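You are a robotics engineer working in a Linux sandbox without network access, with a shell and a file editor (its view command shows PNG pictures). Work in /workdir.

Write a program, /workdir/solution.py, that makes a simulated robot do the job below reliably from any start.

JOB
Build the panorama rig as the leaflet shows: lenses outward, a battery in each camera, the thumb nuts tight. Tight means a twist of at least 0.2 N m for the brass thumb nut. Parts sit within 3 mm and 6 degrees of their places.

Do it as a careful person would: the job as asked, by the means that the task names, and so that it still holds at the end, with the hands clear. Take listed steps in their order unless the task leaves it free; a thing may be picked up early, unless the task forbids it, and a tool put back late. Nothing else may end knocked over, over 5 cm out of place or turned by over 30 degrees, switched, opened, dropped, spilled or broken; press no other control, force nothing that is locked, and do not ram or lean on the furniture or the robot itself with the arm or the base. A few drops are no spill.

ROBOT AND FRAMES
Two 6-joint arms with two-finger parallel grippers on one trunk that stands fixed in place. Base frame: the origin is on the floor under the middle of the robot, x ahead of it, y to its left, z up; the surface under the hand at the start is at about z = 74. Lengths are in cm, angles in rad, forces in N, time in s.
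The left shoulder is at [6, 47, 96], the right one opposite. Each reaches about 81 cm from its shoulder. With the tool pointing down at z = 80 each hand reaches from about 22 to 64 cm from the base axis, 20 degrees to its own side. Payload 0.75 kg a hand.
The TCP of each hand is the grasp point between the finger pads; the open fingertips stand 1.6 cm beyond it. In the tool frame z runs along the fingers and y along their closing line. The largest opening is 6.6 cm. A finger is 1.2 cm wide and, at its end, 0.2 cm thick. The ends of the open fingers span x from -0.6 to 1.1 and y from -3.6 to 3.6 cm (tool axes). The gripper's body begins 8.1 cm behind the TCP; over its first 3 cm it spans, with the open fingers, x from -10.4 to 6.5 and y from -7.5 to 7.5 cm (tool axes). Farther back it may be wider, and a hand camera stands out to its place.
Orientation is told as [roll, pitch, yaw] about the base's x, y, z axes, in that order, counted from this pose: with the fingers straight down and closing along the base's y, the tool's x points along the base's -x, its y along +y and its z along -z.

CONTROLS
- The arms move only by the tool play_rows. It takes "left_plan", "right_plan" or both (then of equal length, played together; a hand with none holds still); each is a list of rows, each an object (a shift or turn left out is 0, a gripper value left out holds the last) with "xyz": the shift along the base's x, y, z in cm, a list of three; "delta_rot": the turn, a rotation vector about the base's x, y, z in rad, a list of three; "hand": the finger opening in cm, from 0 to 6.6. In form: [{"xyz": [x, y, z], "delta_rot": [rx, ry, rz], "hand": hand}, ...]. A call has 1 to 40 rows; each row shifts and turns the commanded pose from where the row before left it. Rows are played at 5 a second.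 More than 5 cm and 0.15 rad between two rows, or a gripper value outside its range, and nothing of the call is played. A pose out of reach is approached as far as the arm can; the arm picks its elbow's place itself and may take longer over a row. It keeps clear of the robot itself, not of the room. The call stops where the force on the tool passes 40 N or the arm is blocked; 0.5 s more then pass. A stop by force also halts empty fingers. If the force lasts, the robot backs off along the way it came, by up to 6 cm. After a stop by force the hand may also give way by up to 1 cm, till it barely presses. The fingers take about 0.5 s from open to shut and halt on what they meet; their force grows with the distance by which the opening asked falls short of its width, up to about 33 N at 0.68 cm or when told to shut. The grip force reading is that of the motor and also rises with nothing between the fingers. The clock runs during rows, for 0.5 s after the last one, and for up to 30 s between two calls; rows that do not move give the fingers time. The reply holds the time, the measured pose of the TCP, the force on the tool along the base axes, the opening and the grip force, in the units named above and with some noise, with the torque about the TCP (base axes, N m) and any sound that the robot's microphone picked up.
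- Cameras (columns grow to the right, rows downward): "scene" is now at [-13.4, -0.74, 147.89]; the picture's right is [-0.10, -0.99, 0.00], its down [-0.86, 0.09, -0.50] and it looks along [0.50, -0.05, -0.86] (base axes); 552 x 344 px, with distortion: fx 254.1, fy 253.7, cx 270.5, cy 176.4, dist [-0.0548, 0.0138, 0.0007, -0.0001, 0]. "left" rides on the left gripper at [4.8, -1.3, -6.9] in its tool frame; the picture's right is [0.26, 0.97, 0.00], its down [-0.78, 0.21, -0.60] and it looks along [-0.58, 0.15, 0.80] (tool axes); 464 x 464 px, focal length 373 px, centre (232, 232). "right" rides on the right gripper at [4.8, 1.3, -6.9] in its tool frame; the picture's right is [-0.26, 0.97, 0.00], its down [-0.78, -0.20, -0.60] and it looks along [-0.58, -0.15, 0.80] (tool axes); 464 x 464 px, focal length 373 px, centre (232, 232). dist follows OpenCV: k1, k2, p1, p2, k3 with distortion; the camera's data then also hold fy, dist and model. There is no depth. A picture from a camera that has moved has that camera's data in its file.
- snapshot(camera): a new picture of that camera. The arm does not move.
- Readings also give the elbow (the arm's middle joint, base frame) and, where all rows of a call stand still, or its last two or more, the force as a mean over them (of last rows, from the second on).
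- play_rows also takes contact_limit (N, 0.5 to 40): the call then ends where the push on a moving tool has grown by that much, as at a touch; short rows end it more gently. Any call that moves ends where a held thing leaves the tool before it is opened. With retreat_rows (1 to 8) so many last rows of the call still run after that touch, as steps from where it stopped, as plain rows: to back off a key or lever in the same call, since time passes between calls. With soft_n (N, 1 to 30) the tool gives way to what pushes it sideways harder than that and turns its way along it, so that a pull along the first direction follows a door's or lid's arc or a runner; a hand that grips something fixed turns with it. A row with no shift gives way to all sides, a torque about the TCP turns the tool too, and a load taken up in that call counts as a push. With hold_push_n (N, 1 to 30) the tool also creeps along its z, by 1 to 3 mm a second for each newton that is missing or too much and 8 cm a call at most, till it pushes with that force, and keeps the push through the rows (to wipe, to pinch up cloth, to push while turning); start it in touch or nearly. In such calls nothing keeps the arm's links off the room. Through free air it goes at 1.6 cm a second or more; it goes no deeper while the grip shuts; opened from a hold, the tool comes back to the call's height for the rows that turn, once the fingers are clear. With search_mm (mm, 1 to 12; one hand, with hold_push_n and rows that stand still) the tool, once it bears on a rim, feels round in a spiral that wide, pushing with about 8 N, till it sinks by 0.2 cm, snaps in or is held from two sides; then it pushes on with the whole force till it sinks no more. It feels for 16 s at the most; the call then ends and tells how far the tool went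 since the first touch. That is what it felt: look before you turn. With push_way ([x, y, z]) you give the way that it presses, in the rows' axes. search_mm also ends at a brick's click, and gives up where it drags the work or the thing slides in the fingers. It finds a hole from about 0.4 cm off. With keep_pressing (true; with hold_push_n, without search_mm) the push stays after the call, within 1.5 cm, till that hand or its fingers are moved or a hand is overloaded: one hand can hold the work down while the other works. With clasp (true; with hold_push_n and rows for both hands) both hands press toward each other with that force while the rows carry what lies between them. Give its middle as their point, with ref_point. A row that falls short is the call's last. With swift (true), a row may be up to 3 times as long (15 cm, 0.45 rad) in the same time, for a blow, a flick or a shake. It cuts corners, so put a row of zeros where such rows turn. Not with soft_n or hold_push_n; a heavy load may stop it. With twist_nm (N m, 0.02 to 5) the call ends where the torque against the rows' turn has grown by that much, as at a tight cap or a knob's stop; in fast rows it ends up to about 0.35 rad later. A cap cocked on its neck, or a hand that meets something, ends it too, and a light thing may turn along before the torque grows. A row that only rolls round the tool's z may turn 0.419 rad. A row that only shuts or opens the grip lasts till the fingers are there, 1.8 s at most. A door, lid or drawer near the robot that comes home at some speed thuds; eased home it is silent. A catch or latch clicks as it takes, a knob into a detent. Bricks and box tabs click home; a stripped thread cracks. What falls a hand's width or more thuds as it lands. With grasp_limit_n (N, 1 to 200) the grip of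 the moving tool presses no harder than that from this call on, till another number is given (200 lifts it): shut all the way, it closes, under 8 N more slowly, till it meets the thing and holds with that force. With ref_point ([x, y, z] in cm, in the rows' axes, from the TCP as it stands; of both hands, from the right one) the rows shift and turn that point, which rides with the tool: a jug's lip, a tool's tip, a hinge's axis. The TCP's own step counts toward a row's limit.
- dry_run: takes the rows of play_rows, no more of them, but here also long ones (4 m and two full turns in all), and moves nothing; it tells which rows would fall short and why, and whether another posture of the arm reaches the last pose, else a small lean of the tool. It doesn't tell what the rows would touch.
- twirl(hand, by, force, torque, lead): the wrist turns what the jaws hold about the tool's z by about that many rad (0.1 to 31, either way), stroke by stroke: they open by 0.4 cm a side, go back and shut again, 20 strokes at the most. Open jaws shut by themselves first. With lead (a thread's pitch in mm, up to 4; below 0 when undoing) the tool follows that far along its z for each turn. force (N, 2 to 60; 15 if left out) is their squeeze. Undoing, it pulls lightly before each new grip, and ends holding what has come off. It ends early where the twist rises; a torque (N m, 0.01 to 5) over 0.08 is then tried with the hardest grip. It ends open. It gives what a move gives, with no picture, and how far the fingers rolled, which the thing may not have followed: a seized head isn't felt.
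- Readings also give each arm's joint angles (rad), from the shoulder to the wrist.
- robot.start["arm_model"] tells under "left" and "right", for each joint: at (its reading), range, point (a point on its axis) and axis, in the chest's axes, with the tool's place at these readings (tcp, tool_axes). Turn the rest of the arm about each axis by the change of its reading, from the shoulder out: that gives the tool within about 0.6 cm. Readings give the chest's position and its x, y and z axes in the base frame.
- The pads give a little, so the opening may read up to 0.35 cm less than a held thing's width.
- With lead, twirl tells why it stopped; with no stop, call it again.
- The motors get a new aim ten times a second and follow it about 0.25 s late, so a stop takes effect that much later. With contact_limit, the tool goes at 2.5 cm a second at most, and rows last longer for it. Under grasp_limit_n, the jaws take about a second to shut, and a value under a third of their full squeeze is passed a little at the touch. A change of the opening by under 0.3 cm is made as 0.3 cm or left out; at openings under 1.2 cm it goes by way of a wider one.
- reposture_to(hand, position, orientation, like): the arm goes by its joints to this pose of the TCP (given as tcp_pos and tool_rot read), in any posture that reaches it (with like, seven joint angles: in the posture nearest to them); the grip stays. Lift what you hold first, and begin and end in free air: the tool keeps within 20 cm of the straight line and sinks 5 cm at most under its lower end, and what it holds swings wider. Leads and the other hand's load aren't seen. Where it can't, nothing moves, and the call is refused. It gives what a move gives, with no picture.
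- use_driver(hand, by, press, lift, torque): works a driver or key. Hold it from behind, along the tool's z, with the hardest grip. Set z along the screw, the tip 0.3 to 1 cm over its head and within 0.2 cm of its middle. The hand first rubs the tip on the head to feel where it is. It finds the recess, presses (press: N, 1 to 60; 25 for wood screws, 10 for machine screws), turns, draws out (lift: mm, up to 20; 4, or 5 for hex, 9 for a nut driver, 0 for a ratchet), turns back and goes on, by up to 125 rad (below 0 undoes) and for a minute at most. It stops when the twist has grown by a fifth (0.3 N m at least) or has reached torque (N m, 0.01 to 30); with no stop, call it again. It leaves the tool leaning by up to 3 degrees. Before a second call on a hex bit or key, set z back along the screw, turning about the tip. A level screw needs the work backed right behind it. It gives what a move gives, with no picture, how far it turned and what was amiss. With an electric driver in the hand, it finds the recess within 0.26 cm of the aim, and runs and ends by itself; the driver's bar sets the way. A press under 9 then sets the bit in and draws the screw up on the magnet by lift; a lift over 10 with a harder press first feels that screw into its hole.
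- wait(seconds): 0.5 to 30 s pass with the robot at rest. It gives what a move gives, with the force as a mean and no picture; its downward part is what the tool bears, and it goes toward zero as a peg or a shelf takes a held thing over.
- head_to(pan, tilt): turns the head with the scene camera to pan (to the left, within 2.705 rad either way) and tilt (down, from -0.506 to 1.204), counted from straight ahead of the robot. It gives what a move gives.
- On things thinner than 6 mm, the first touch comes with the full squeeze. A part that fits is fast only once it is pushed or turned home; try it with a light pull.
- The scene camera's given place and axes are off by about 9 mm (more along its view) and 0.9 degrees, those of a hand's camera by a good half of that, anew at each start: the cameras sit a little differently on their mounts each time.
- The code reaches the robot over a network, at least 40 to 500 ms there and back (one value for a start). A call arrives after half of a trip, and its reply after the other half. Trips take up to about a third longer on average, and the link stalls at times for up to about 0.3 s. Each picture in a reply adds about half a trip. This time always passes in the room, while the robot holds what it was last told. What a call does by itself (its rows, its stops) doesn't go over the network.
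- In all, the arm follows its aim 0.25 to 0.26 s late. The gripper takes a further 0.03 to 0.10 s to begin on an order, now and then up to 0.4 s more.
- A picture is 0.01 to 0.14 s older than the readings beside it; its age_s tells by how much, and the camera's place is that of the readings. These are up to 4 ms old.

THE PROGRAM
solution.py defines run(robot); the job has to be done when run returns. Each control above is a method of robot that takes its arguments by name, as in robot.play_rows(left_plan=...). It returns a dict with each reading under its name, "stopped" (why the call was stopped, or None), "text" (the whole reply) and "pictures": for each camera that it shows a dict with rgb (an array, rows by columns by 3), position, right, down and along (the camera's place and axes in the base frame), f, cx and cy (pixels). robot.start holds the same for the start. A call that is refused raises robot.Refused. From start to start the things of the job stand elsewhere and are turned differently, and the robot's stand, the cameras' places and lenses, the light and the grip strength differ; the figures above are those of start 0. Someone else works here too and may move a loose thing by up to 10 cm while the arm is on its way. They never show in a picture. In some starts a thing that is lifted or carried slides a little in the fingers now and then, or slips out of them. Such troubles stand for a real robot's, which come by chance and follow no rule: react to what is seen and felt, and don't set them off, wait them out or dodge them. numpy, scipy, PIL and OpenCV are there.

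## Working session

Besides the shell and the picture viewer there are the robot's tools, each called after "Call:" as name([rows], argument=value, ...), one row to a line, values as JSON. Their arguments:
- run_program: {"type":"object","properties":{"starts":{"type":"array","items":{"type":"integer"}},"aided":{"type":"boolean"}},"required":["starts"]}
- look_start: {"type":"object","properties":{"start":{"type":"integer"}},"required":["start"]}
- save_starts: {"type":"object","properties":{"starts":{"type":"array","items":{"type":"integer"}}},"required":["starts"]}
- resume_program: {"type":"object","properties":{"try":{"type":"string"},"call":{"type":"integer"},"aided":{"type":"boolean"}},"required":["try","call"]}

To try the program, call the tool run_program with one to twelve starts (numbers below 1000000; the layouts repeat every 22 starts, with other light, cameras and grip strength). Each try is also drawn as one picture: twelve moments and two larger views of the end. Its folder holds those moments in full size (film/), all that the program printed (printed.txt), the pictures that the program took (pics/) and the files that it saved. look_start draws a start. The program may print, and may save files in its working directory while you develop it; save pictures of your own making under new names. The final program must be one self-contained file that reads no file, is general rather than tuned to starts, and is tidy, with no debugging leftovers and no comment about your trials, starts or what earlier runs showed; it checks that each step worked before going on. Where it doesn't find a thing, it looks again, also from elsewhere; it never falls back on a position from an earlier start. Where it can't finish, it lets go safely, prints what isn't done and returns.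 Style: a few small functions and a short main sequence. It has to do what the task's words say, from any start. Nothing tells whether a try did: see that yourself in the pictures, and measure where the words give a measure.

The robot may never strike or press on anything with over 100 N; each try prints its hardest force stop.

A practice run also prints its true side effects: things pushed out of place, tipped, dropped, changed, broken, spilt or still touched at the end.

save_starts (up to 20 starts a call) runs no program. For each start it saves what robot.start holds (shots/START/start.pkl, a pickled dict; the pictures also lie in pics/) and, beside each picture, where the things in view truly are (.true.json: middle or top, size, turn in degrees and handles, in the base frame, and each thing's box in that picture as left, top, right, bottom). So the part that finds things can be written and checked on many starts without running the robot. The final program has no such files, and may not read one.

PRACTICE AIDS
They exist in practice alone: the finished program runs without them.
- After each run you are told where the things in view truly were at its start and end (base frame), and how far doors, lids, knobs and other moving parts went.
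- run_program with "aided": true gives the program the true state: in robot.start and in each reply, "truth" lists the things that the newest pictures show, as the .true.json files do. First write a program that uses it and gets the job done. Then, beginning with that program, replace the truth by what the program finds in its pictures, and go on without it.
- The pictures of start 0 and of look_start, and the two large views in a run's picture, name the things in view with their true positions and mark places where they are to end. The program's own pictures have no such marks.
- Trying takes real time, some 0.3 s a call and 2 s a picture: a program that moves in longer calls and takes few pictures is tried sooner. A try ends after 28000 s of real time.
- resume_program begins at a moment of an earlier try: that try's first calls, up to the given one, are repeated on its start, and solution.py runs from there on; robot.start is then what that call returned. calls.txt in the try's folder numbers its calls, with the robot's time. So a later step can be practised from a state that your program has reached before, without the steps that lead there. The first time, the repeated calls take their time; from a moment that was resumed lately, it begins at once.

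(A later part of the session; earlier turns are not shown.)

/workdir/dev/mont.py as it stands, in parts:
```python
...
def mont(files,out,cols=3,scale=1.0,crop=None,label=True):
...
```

```bash
cd /workdir && cat dev/base0.py && cat dev/vis0.py
```

```text
import numpy as np, cv2, time, pickle, os, sys
from scipy.spatial.transform import Rotation as Rot
R0=np.diag([-1.,1,-1])
def rv(v): return Rot.from_rotvec(v).as_matrix()
def lg(R): return Rot.from_matrix(R).as_rotvec()
def rpy(r): return Rot.from_euler('xyz',r).as_matrix()@R0
LOG=[]
class Arm:
    def __init__(s,robot,side):
        s.robot,s.side=robot,side; s.take(robot.start); s.cp,s.cR=s.p.copy(),s.R.copy()
    def take(s,r):
        s.r=r; s.p=np.array(r[s.side+'_tcp_pos']); s.R=rpy(r[s.side+'_tool_rot']); s.q=np.array(r[s.side+'_joint angles'])
    def go(s,p,R=None,hand=None,step=3.,**kw):
        R=s.cR if R is None else R
        d=np.array(p)-s.cp; w=lg(R@s.cR.T)
        n=int(max(1,np.ceil(np.linalg.norm(d)/step),np.ceil(np.linalg.norm(w)/0.12)))
        row={'xyz':list(d/n),'delta_rot':list(w/n)}
        if hand is not None: row['hand']=hand
        r=s.robot.play_rows(**{s.side+'_plan':[row]*n},**kw); s.take(r); s.cp,s.cR=np.array(p,float),R
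        print(s.side,'cmd',np.round(p,2),'err',np.round(s.p-s.cp,2),np.round(np.degrees(lg(s.R@R.T)),2),'F',r[s.side+'_ft_force'],'t',r['time'],r['stopped'],list(r['pictures']))
        return r
    def snap(s):
        r=s.robot.snapshot(camera=s.side); LOG.append((s.r,r)); return r
def Rz(a): return rv([0,0,a])
def Ry(a): return rv([0,a,0])
def Rx(a): return rv([a,0,0])
UP,FORE,HAND,BEND=30.594,30.0,19.98,0.1974
def sh(side): return np.array([6,47. if side=='left' else -47.,96])
def ik(side,p,R):
    w=np.array(p)-HAND*R[:,2]-sh(side); az=np.arctan2(w[1],w[0]); r=np.hypot(w[0],w[1]); d=np.linalg.norm(w)
    c=(d*d-UP*UP-FORE*FORE)/(2*UP*FORE)
    if c>1: return None
    e=np.arccos(c); a=np.arctan2(r,w[2])-np.arctan2(FORE*np.sin(e),UP+FORE*np.cos(e))
    M=(Rz(az)@Ry(a+e)).T@R
    return np.array([az,a-BEND,e+BEND,np.arctan2(M[1,2],M[0,2]),np.arccos(np.clip(M[2,2],-1,1)),np.arctan2(M[2,1],-M[2,0])])
def fk(side,q):
    A=Rz(q[0]); e=sh(side)+A@Ry(q[1]+BEND)@[0,0,UP]; B=A@Ry(q[1]+q[2]); w=e+B[:,2]*FORE
    R=B@Rz(q[3])@Ry(q[4])@Rz(q[5]); return w+HAND*R[:,2],R
def qread(side,r):
    q=np.array(r[side+'_joint angles'])[[0,1,3,4,5,6]]
    return q*[-1,1,1,-1,1,-1] if side=='left' else q
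CAMP={'left':np.array([4.77,-1.27,-6.93]),'right':np.array([4.77,1.27,-6.99])}
def ok(side,p,R,m=58.5):
    q=ik(side,p,R)
    return q is not None and np.linalg.norm(np.array(p)-HAND*R[:,2]-sh(side))<m and abs(q[5])<2.9 and q[4]<2.1 and q[4]>0.2 and abs(q[3])<2
def goq(A,p,R,hand=None):
    q0=ik(A.side,A.cp,A.cR); q1=ik(A.side,p,R)
    n=int(np.ceil(max(np.abs(q1-q0).sum()/0.13,np.linalg.norm(np.array(p)-A.cp)/3,1)))
    rows=[];pp,RR=A.cp,A.cR
    for i in range(1,n+1):
        a,b=fk(A.side,q0+(q1-q0)*i/n)
        rows.append({'xyz':list(a-pp),'delta_rot':list(lg(b@RR.T))}); pp,RR=a,b
        if hand is not None: rows[-1]['hand']=hand
    rows+=[{}]*2
    for i in range(0,len(rows),40): r=A.robot.play_rows(**{A.side+'_plan':rows[i:i+40]})
    A.take(r); A.cp,A.cR=pp,RR
    if r['stopped']: print(r['text'])
    return r
def aim(side,target,R,dist,off=(0,0)):
    """TCP place from which the hand camera looks at target"""
    s=1 if side=='left' else -1
    d=np.array([-0.45+off[0],0.13*s+off[1],0.88]); d/=np.linalg.norm(d)
    return np.array(target)-R@(CAMP[side]+d*dist)
def lowest(p,R):
    pts=[(-10.4,y,z) for y in(-2.5,2.5) for z in(-8.1,-12)]+[(x,y,-7.3) for x in(-2.5,2.5) for y in(-7.6,7.6)]+[(6.5,0,-6.9)]
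    return min((p+R@np.array(q))[2] for q in pts),min((p+R@np.array([0,y,1.6]))[2] for y in(-3.6,3.6))
def lift(A,z):
    p=np.array([*A.cp[:2],max(A.cp[2],z)])
    while not ok(A.side,p,A.cR,59.5): p[:2]+=0.5*(sh(A.side)-p)[:2]/np.linalg.norm((sh(A.side)-p)[:2])
    goq(A,p,A.cR)
def orbit(A,c,n,rng,zmin,dist=(13,19),tilt=.8,spin=2.6,zbody=86):
    az=np.arctan2(*(np.array(c)-sh(A.side))[1::-1]); poses=[]
    for _ in range(6000):
        Rm=Rz(az)@Ry(rng.uniform(-tilt,.5))@Rx(rng.uniform(-.5,.5))@Rz(rng.uniform(-spin,spin))@R0
        p=aim(A.side,c,Rm,rng.uniform(*dist)); a,b=lowest(p,Rm)
        if ok(A.side,p,Rm) and ok(A.side,p+[0,0,8],Rm) and a>zbody and b>zmin and p[0]<63: poses.append((ik(A.side,p,Rm)[5],p,Rm))
        if len(poses)==n: break
    poses.sort(key=lambda x:x[0])
    for _,p,Rm in poses:
        goq(A,p+[0,0,8],Rm); goq(A,p,Rm); A.snap(); LOG[-1][1]['aim']=c; goq(A,p+[0,0,8],Rm)
from base0 import *
from scipy.optimize import least_squares
from scipy import ndimage
np.set_printoptions(precision=3,suppress=True,linewidth=200)
def pose(R=np.eye(3),p=(0,0,0)):
    T=np.eye(4);T[:3,:3]=R;T[:3,3]=p;return T
def inv(T): return pose(T[:3,:3].T,-T[:3,:3].T@T[:3,3])
def ap(T,P): return np.asarray(P)@T[:3,:3].T+T[:3,3]
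def tw(x): return pose(rv(x[3:6]),x[:3])
def unit(v): return v/np.maximum(np.linalg.norm(v,axis=-1,keepdims=True),1e-9)
class View:
    def __init__(s,pic,r=None,side=None):
        s.rgb=pic['rgb']; s.f=pic['f']; s.c=np.array([pic['cx'],pic['cy']])-0.5
        U,_,V=np.linalg.svd(np.array([pic['right'],pic['down'],pic['along']]).T)
        s.T0=pose(U@V,pic['position']); s.T=s.T0.copy(); s.r=r; s.side=side
        s.g=cv2.GaussianBlur(s.rgb.astype(np.float32).mean(2),(0,0),0.7)
        s.mask=np.zeros(s.g.shape,bool)
        if r is not None:
            s.tool=pose(rpy(r[side+'_tool_rot']),r[side+'_tcp_pos'])
            d=(s.g<0.42*np.median(s.g[:200])).astype(np.uint8); n,l=cv2.connectedComponents(cv2.morphologyEx(d,cv2.MORPH_OPEN,np.ones((7,7))))
            ids=set(l[-1,:10])|set(l[-1,-10:])|set(l[300:,0])|set(l[300:,-1]); ids.discard(0)
            s.mask=cv2.dilate(np.isin(l,list(ids)).astype(np.uint8),np.ones((11,11)))>0
    def proj(s,Pc): return Pc[...,:2]/Pc[...,2:]*s.f+s.c
def load(d):
    out=[]
    for r,sn in pickle.load(open(d+'/log.pkl','rb')):
        side=list(sn['pictures'])[0]; v=View(sn['pictures'][side],r,side); v.truth=sn.get('truth'); out.append(v)
    return out
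def samp(img,uv):
    sh=uv.shape[:-1]; m=uv.reshape(-1,sh[-1],2).astype(np.float32)
    return cv2.remap(img,m,None,cv2.INTER_LINEAR,borderMode=cv2.BORDER_REPLICATE).reshape(sh)
def marks(v,T,E):
    """T: part in camera. E: P,Tan,Bright,vis"""
    P,Tn,B,vis=E; Pc=ap(T,P); u=v.proj(Pc); t=v.proj(ap(T,P+0.01*Tn))-u; ln=np.linalg.norm(t,axis=1); t=unit(t)
    n=t[:,::-1]*[1,-1]; b=((v.proj(ap(T,P+0.01*B))-u)*n).sum(1); n[b<0]*=-1; pol=np.abs(B).sum(1)>0
    ui=np.clip(u.round().astype(int),0,463)
    ok=vis&(u>4).all(1)&(u<459).all(1)&~v.mask[ui[:,1],ui[:,0]]&(ln*Pc[:,2]/v.f/0.01>0.25)&(Pc[:,2]>1)
    return u,n,pol,ok
def search(img,u,n,pol,r):
    s=np.arange(-r-1,r+1.01,.5); t=n[:,::-1]*[1,-1]
    pr=sum(samp(img,u[:,None]+s[None,:,None]*n[:,None]+k*t[:,None]) for k in(-1,0,1))/3
    g=pr[:,2:]-pr[:,:-2]; g=np.where(pol[:,None],g,np.abs(g)); s=s[1:-1]
    c=g[:,1:-1]; pk=(c>=g[:,:-2])&(c>g[:,2:]); sc=np.where(pk,np.sqrt(np.maximum(c,0)),0)*np.exp(-.5*(s[1:-1]/r)**2*2)
    k=sc.argmax(1)+1; i=np.arange(len(u)); a,b,c=g[i,k-1],g[i,k],g[i,k+1]
    d=s[k]+0.25*(a-c)/np.minimum(a-2*b+c,-1e-6)
    return d,np.where(sc.max(1)>0,b,0)
def shift(v,u,n,pol,r,step=1):
    gx=cv2.Sobel(cv2.GaussianBlur(v.g,(0,0),step*.8),cv2.CV_32F,1,0)/8; gy=cv2.Sobel(cv2.GaussianBlur(v.g,(0,0),step*.8),cv2.CV_32F,0,1)/8
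    o=np.stack(np.meshgrid(np.arange(-r,r+1,step),np.arange(-r,r+1,step)),-1).reshape(-1,2)
    q=u[None]+o[:,None]; g=samp(gx,q)*n[:,0]+samp(gy,q)*n[:,1]; g=np.where(pol,g,np.abs(g)*.5)
    sc=np.tanh(g/4).mean(1); k=sc.argmax(); return o[k],sc[k]
def fit(v,T,model,ranges=(6,4,3,2,2),coarse=0):
    if coarse:
        best=None
        for a in np.radians([-8,-6,-4,-2,0,2,4,6,8]):
            T1=T@pose(Rz(a)); u,n,pol,ok=marks(v,T1,model(inv(T1)[:3,3])); o,sc=shift(v,u[ok][::2],n[ok][::2],pol[ok][::2],coarse,2)
            if best is None or sc>best[0]: best=sc,pose(rv([-o[1]/v.f,o[0]/v.f,0]))@T1
        T=best[1]
    for r in ranges:
        E=model(inv(T)[:3,3]); u,n,pol,ok=marks(v,T,E); P,u,n=E[0][ok],u[ok],n[ok]; d,g=search(v.g,u,n,pol[ok],r)
        w0=np.clip(g/8,0,1); tgt=(u*n).sum(1)+d
        for it in range(4):
            f=lambda x:(v.proj(ap(T@tw(x),P))*n).sum(1)-tgt
            e=f(np.zeros(6)); J=np.array([(f(np.eye(6)[i]*1e-4)-e)/1e-4 for i in range(6)]).T
            w=w0/(1+(e/(r*.3))**2)
            T=T@tw(-np.linalg.solve(J.T@(J*w[:,None])+np.diag([1,1,1,100,100,100]),J.T@(w*e)))
    return T,dict(ok=ok,n=n,tgt=tgt,w=w0,e=e,good=np.mean((np.abs(e)<1)&(g>2)))
def draw(v,T,model,sc=2,im=None,col=(0,0,255),gain=1.3):
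    if im is None: im=cv2.convertScaleAbs(cv2.resize(v.rgb[...,::-1],None,fx=sc,fy=sc,interpolation=cv2.INTER_CUBIC),alpha=gain)
    u,n,pol,ok=marks(v,T,model(inv(T)[:3,3]))
    for p in u[ok]: cv2.circle(im,tuple(((p+.5)*sc*8-4).round().astype(int)),8,col,-1,cv2.LINE_AA,3)
    return im
def seg(a,b,n,bright=(0,0,0)):
    a,b=np.array(a,float),np.array(b,float); t=(np.arange(n)+.5)/n
    return a+t[:,None]*(b-a),np.tile(unit(b-a),(n,1)),np.tile(np.array(bright,float),(n,1)),np.ones(n,bool)
def circ(c,r,n,pol=0):
    a=np.arange(n)*2*np.pi/n; d=np.stack([np.cos(a),np.sin(a),0*a],1)
    return np.array(c)+r*d,np.cross([0,0,1],d),-pol*d,np.ones(n,bool)
def rod(a,b,r,n,eye,pol=0):
    P,T,B,v=seg(a,b,n); s=unit(np.cross(T,P-eye))
    return cat([(P+k*r*s,T,-k*pol*s,v) for k in(1,-1)])
def cat(L): return tuple(np.concatenate(x) for x in zip(*L))
def turn(E,R,p=0): return E[0]@R.T+p,E[1]@R.T,E[2]@R.T,E[3]
def bundle(views,Ts,model,G,keys,rounds=4,r=2.5):
    G=dict(G)
    for rd in range(rounds):
        H=np.zeros((len(keys),)*2); b=np.zeros(len(keys)); es=[]
        for k,v in enumerate(views):
            Ts[k],o=fit(v,Ts[k],lambda e:model(G,e),(r,r)); T=Ts[k]; eye=inv(T)[:3,3]
            f=lambda x,G:(v.proj(ap(T@tw(x),model(G,eye)[0][o['ok']]))*o['n']).sum(1)-o['tgt']
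            e=f(np.zeros(6),G); w=o['w']/(1+(e/.6)**2); es.append(e[o['w']>.5])
            A=np.array([(f(np.eye(6)[i]*1e-4,G)-e)/1e-4 for i in range(6)]).T
            B=np.array([(f(np.zeros(6),{**G,q:G[q]+1e-4})-e)/1e-4 for q in keys]).T
            Aw=A*w[:,None]; K=np.linalg.inv(A.T@Aw+1e-3*np.eye(6)); B2=B-A@K@Aw.T@B; e2=e-A@K@Aw.T@e
            H+=B2.T@(B2*w[:,None]); b+=B2.T@(w*e2)
        d=-np.linalg.solve(H+10*np.eye(len(keys)),b)
        for q,x in zip(keys,d): G[q]+=x
        print(rd,'mad %.3f'%np.median(np.abs(np.concatenate(es))),{q:round(float(G[q]),3) for q in keys})
    return G
```

```bash
cd /workdir && cat dev/cal0.py && cat dev/b1.py && cat dev/lay.py && cat dev/mont.py
```

```text
from vis0 import *
D=pickle.load(open('/workdir/dev/calib.pkl','rb'))
class Cal:
    def __init__(s,d,side):
        L=[x for x in D[d] if x['side']==side]; s.side=side
        M0=np.mean([inv(x['tool'])@x['T0'] for x in L],0); U,_,V=np.linalg.svd(M0[:3,:3]); M0[:3,:3]=U@V; s.M0=M0
        Q=[ik(side,x['tool'][:3,3],x['tool'][:3,:3]) for x in L]; Tc=[x['B']@inv(x['T']) for x in L]
        def res(p):
            s.p=p; o=[]
            for q,T in zip(Q,Tc):
                E=inv(s.tool(q)@tw(p[12:]))@T@inv(M0); o.append(np.r_[E[:3,3]/.015,lg(E[:3,:3])/.001])
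            return np.r_[np.ravel(o),p/np.array([.4]*3+[.008]*3+[.02,.01,.01,.04,.04,.04]+[.3]*3+[.006]*3)]
        r=least_squares(res,np.zeros(18)); s.p=r.x; s.M=tw(r.x[12:])@M0; s.sd=np.sqrt(np.diag(np.linalg.inv(r.jac.T@r.jac)))
    def tool(s,q):
        S=pose(p=sh(s.side)); return S@tw(s.p[:6])@inv(S)@pose(*fk(s.side,q+s.p[6:12])[::-1])
    def of(s,r): return s.tool(ik(s.side,np.array(r[s.side+'_tcp_pos']),rpy(r[s.side+'_tool_rot'])))
    def cam(s,T0):
        t=T0@inv(s.M0); return s.tool(ik(s.side,t[:3,3],t[:3,:3]))@s.M
if __name__=='__main__':
    for d in D:
        for side in('left','right'):
            c=Cal(d,side); print(d,side,c.p.round(3)); print('    sd ',c.sd.round(3))
    print(Cal('0','left').M0,Cal('0','right').M0)
import json,glob
def views(d,start,side=None):
    C={s:Cal(start,s) for s in('left','right')}; out=[]
    for f in sorted(glob.glob(d+'/pics/*.json')):
        s=f.split('_')[-1][:-5]
        if s not in C or (side and s!=side): continue
        pic=json.load(open(f)); pic['rgb']=cv2.imread(f[:-5]+'.png')[...,::-1].copy()
        v=View(pic,{s+'_tool_rot':[0,0,0],s+'_tcp_pos':[0,0,0]},s); v.T=C[s].cam(v.T0); v.name=f; out.append(v)
    return out
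from vis0 import *
from mont import mont
G=dict(R=9.1,zd=0.8,zw=2.0,ri0=3.9,ri1=4.15,ro0=6.9,ro1=7.15,t0=2.55,t1=2.8,L=1.85,s0=4.4,s1=6.6,rp=7.3,zp=10.3,pr=.3,tip=.22,a0=0.,ap=0.)
def base(G,eye):
    z=G['zw'];L=G['L']; W=[]
    for x0,x1,y0,y1 in[(G['ri0'],G['ri1'],-L,L),(G['ro0'],G['ro1'],-L,L),(G['s0'],G['s1'],G['t0'],G['t1']),(G['s0'],G['s1'],-G['t1'],-G['t0'])]:
        lx=x1-x0>1
        W+=[seg((x0,y0,z),(x1,y0,z),4 if lx else 1,(0,1,0)),seg((x0,y1,z),(x1,y1,z),4 if lx else 1,(0,-1,0)),seg((x0,y0,z),(x0,y1,z),1 if lx else 6,(1,0,0)),seg((x1,y0,z),(x1,y1,z),1 if lx else 6,(-1,0,0))]
    W=cat(W); out=[turn(W,Rz(k*np.pi/3)) for k in range(6)]+[circ((0,0,G['zd']),G['R'],90,1)]
    for k in range(3):
        c=Rz(np.pi/6+G['ap']+k*2*np.pi/3)@[G['rp'],0,0]
        out+=[rod(c+[0,0,1.2],c+[0,0,9.8],G['pr'],14,eye),circ(c+[0,0,G['zp']],G['tip'],8,1)]
    return cat(out)
if __name__=='__main__':
    V=load('runs/006_start0'); B=pose(Rz(np.radians(-90)),(48,-7,74.8))
    ims=[draw(V[k],inv(V[k].T)@B,lambda e:base(G,e)) for k in(0,18,30,33)]
    mont(ims,'view/a.png',2,.8)
import json,sys,pickle
for s in range(20):
    t=json.load(open(f'shots/{s}/pics/000_scene.true.json'))['things']
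    print('==',s, len(t))
    for k in ['rig base','rig camera','teal battery','blue top plate','spacer tube']:
        print('  ',k[:12],' '.join('(%.0f,%.0f,%.1f y%.0f t%.0f)'%(*x['centre'],x['yaw'],x['tilt']) for x in t if x['name']==k))
    print('  ',[ (x['name'],x['centre'],x['size']) for x in t if x['name'] not in ['rig base','rig camera','teal battery','blue top plate','spacer tube']])
import sys,cv2,numpy as np
def mont(files,out,cols=3,scale=1.0,crop=None,label=True):
    ims=[]
    for f in files:
        im=cv2.imread(f) if isinstance(f,str) else f
        if crop: im=im[crop[1]:crop[3],crop[0]:crop[2]]
        im=cv2.resize(im,None,fx=scale,fy=scale,interpolation=cv2.INTER_CUBIC)
        if label and isinstance(f,str): cv2.putText(im,f[-28:],(3,14),0,0.45,(0,255,255),1)
        ims.append(im)
    h=max(i.shape[0] for i in ims); w=max(i.shape[1] for i in ims)
    rows=(len(ims)+cols-1)//cols
    M=np.zeros((rows*h,cols*w,3),np.uint8)
    for k,i in enumerate(ims): M[k//cols*h:k//cols*h+i.shape[0],k%cols*w:k%cols*w+i.shape[1]]=i
    cv2.imwrite(out,M)
if __name__=='__main__':
    mont(sys.argv[4:],sys.argv[1],int(sys.argv[2]),float(sys.argv[3]))
```

View /workdir/start0/pics/000_scene.png

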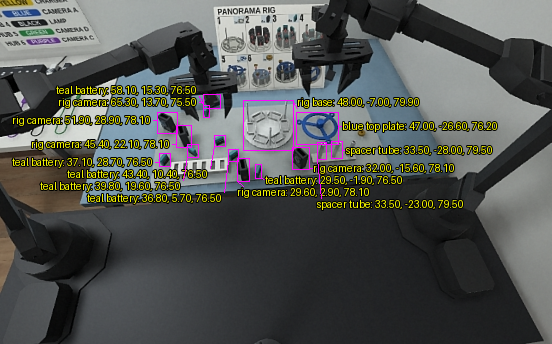

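```bash
cd /workdir && ls runs/007_start0/pics runs/008_start0/pics runs/007_start4/pics runs/008_start13/pics | grep png | tr '\n' ' '; python3 dev/lay.py | cut -c1-330 | head -60
```

```text
000_left.png 000_right.png 000_scene.png 009_right.png 014_right.png 019_right.png 024_right.png 029_right.png 034_right.png 039_right.png 044_right.png 052_right.png 058_right.png 063_right.png 068_right.png 073_right.png 078_right.png 083_right.png 088_right.png 095_right.png 100_right.png 105_right.png 110_right.png 114_right.png 124_left.png 129_left.png 133_left.png 138_left.png 142_left.png 147_left.png 151_left.png 156_left.png 161_left.png 165_left.png 000_left.png 000_right.png 000_scene.png 010_left.png 015_left.png 020_left.png 025_left.png 030_left.png 000_left.png 000_right.png 000_scene.png 007_right.png 012_right.png 017_right.png 022_right.png 027_right.png 032_right.png 037_right.png 042_right.png 049_left.png 054_left.png 059_left.png 064_left.png 069_left.png 074_left.png 078_left.png 083_left.png 088_left.png 093_left.png 098_left.png 102_left.png 109_left.png 114_left.png 118_left.png 123_left.png 000_left.png 000_right.png 000_scene.png 008_left.png 013_left.png 019_left.png 024_left.png 029_left.png 034_left.png 039_left.png 044_left.png 052_right.png 057_right.png 062_right.png 067_right.png 072_right.png 077_right.png 081_right.png 086_right.png == 0 16
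   rig base (48,-7,79.9 y-90 t0)
   rig camera (45,22,78.1 y17 t0) (60,23,78.1 y-173 t0) (32,-16,78.1 y-147 t0) (52,29,78.1 y-124 t0) (65,14,75.5 y113 t80) (30,3,78.1 y-173 t0)
   teal battery (43,10,76.5 y116 t0) (37,29,76.5 y150 t0) (40,20,76.5 y48 t0) (30,-2,76.5 y156 t0) (58,15,76.5 y169 t0) (37,6,76.5 y126 t0)
   blue top pla (47,-27,76.2 y-78 t0)
   spacer tube (34,-23,79.5 y-90 t0) (34,-28,79.5 y-90 t0)
   []
== 1 16
   rig base (49,-6,79.9 y8 t0)
   rig camera (40,26,78.1 y-8 t0) (48,36,77.7 y120 t10) (30,-8,78.1 y-40 t0) (53,26,78.1 y-98 t0) (44,17,78.1 y152 t0) (31,2,78.1 y144 t0)
   teal battery (26,20,75.7 y-100 t0) (60,24,76.5 y-166 t0) (41,10,76.5 y3 t0) (28,26,76.5 y-26 t0) (38,33,76.5 y133 t0) (58,17,76.5 y116 t0)
   blue top pla (56,-28,76.2 y-179 t0)
   spacer tube (34,-23,79.5 y-90 t0) (34,-28,79.5 y-90 t0)
   []
== 2 16
   rig base (53,-7,79.9 y-90 t0)
   rig camera (47,28,78.1 y-118 t0) (61,39,77.3 y85 t0) (51,11,78.1 y101 t0) (57,27,78.1 y-54 t0) (60,20,78.1 y155 t0) (65,8,78.1 y-167 t0)
   teal battery (69,18,75.6 y-8 t90) (35,-4,76.5 y-147 t0) (36,33,76.5 y-10 t0) (31,28,75.7 y92 t0) (44,13,76.5 y-135 t0) (56,12,76.5 y-172 t0)
   blue top pla (65,-46,76.2 y117 t0)
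   spacer tube (38,-23,79.5 y-90 t0) (38,-28,79.5 y-90 t0)
   []
== 3 16
   rig base (54,-1,79.9 y-87 t0)
   rig camera (52,31,78.1 y96 t0) (65,17,78.1 y176 t0) (44,38,78.1 y102 t0) (57,32,78.1 y-95 t0) (37,4,78.1 y67 t0) (58,25,78.1 y-29 t0)
   teal battery (64,24,76.5 y118 t0) (45,18,76.5 y176 t0) (36,11,76.5 y-26 t0) (68,31,74.5 y109 t90) (44,12,76.5 y96 t0) (56,38,76.5 y-166 t0)
   blue top pla (56,-22,76.2 y-12 t0)
   spacer tube (41,-18,79.5 y-87 t0) (41,-23,79.5 y-87 t0)
   []
== 4 16
   rig base (53,-9,79.9 y-92 t0)
   rig camera (49,26,78.1 y-103 t0) (66,24,78.1 y-23 t0) (38,-6,78.1 y-5 t0) (56,23,78.1 y-171 t0) (57,11,78.1 y-47 t0) (63,35,76.3 y163 t90)
   teal battery (42,33,74.5 y18 t90) (64,14,76.5 y-85 t0) (55,3,76.5 y51 t0) (54,29,76.5 y17 t0) (37,-1,76.5 y-63 t0) (30,-16,76.1 y172 t18)
   blue top pla (59,-33,76.2 y-6 t0)
   spacer tube (38,-25,79.5 y-92 t0) (38,-30,79.5 y-92 t0)
   []
== 5 16
   rig base (52,-7,79.9 y-90 t0)
   rig camera (45,28,78.1 y-178 t0) (57,36,77.7 y86 t12) (34,35,77.8 y-83 t19) (57,26,78.1 y-98 t0) (64,30,78.1 y-160 t0) (56,10,78.1 y175 t0)
   teal battery (39,30,76.5 y-89 t0) (49,10,76.5 y-94 t0) (50,32,76.5 y155 t0) (55,4,76.5 y-21 t0) (47,18,76.5 y39 t0) (36,-4,76.5 y67 t0)
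   blue top pla (52,-30,76.2 y-70 t0)
   spacer tube (38,-23,79.5 y-90 t0) (38,-28,79.5 y-90 t0)
   []
== 6 16
   rig base (56,-1,79.9 y-15 t0)
   rig camera (45,32,78.1 y61 t0) (51,44,77.3 y-147 t0) (47,19,78.1 y123 t0) (55,26,78.1 y-170 t0) (38,7,78.1 y-168 t0) (65,20,78.1 y68 t0)
   teal battery (31,30,75.7 y82 t0) (39,38,76.5 y-126 t0) (36,0,76.5 y12 t0) (33,14,76.5 y82 t0) (38,-6,76.5 y-118 t0) (59,20,76.5 y-34 t0)
   blue top pla (54,-25,76.2 y-70 t0)
   spacer tube (38,-18,79.5 y-90 t0) (38,-23,79.5 y-90 t0)
   []
== 7 16
   rig base (53,-12,79.9 y-90 t0)
   rig camera (46,19,78.1 y-170 t0) (54,9,78.1 y171 t0) (68,24,77.7 y-176 t12) (58,24,78.1 y-27 t0) (44,25,78.1 y54 t0) (62,5,78.1 y104 t0)
   teal battery (44,2,76.5 y-82 t0) (38,-10,76.5 y138 t0) (34,-4,76.5 y-2 t0) (59,30,75.7 y-151 t0) (51,30,75.7 y-169 t0) (33,12,76.5 y-69 t0)
   blue top pla (54,-35,76.2 y-70 t0)
   spacer tube (38,-28,79.5 y-90 t0) (38,-33,79.5 y-90 t0)
   []
== 8 16
   rig base (53,-2,79.9 y-90 t0)
   rig camera (44,36,78.1 y179 t0) (57,13,78.1 y-123 t0) (34,36,78.1 y-95 t0) (52,31,78.1 y-82 t0) (62,22,78.1 y-74 t0) (60,37,78.1 y-164 t0)
   teal battery (45,23,76.5 y-44 t0) (65,14,76.5 y-27 t0) (66,33,75.7 y-95 t0) (33,-2,76.5 y-58 t0) (31,29,75.7 y81 t0) (37,-5,76.5 y42 t0)
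```

```bash
cd /workdir && python3 dev/mont.py view/a.png 4 0.8 runs/007_start0/pics/0{09,14,19,24,29,34,39,44}_right.png runs/007_start0/pics/1{24,29,33,38}_left.png && python3 dev/mont.py view/b.png 4 0.8 runs/007_start0/pics/0{52,58,63,68,73,78,83,88,95}_right.png runs/007_start0/pics/1{00,05,10}_right.png
```

```text
(no output)
```

View /workdir/view/a.png

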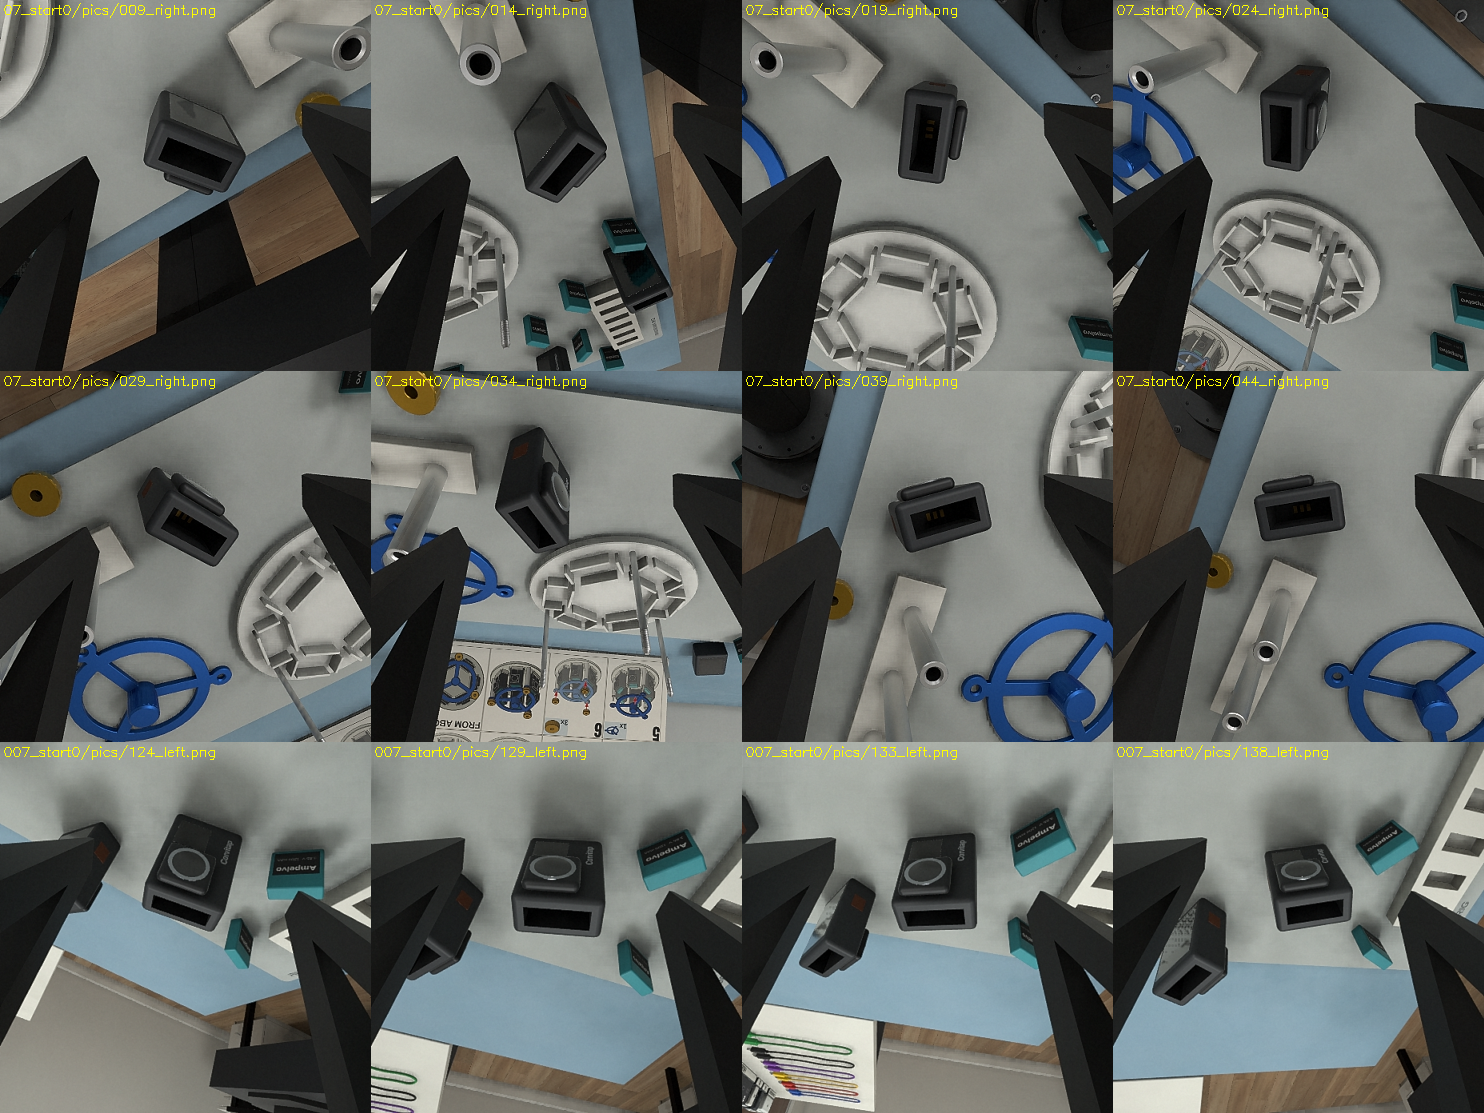

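View /workdir/view/b.png

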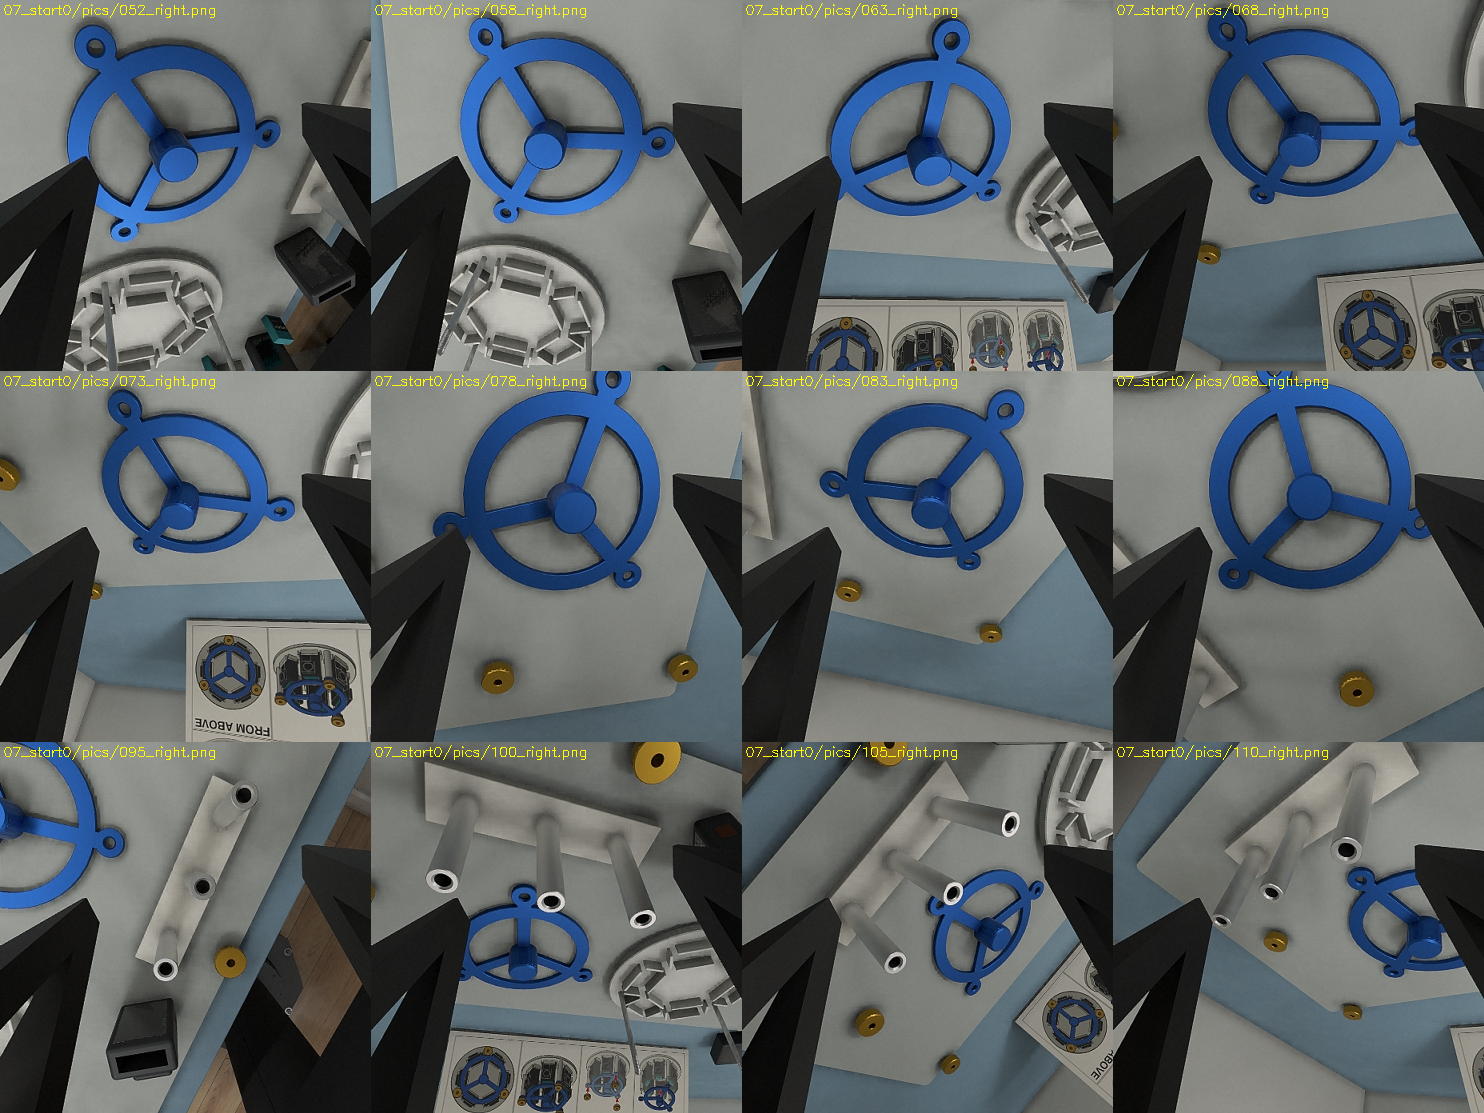

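```bash
cd /workdir && cat > dev/z.py <<'E'
import sys,cv2,numpy as np
sys.path.insert(0,'dev')
from mont import mont
def crop(f,x,y,r,sc,gam=0.6):
    im=cv2.imread(f); im=cv2.copyMakeBorder(im,200,200,200,200,0)[y+200-r:y+200+r,x+200-r:x+200+r]
    im=cv2.resize(im,None,fx=sc,fy=sc,interpolation=cv2.INTER_CUBIC)
    return (255*(im/255.)**gam).astype(np.uint8)
if __name__=='__main__':
    d='runs/007_start0/pics/'
    mont([crop(d+'009_right.png',243,178,80,3),crop(d+'019_right.png',240,165,80,3),crop(d+'039_right.png',245,180,80,3),crop(d+'034_right.png',200,150,80,3),crop(d+'129_left.png',235,180,80,3),crop(d+'124_left.png',240,165,80,3)],'view/a.png',3,1)
E
python3 dev/z.py; python3 dev/mont.py view/b.png 4 0.8 runs/008_start0/pics/0{07,12,17,22}_right.png runs/008_start0/pics/0{49,54,59,64,88,93}_left.png runs/008_start0/pics/1{09,14}_left.png
```

```text
(no output)
```

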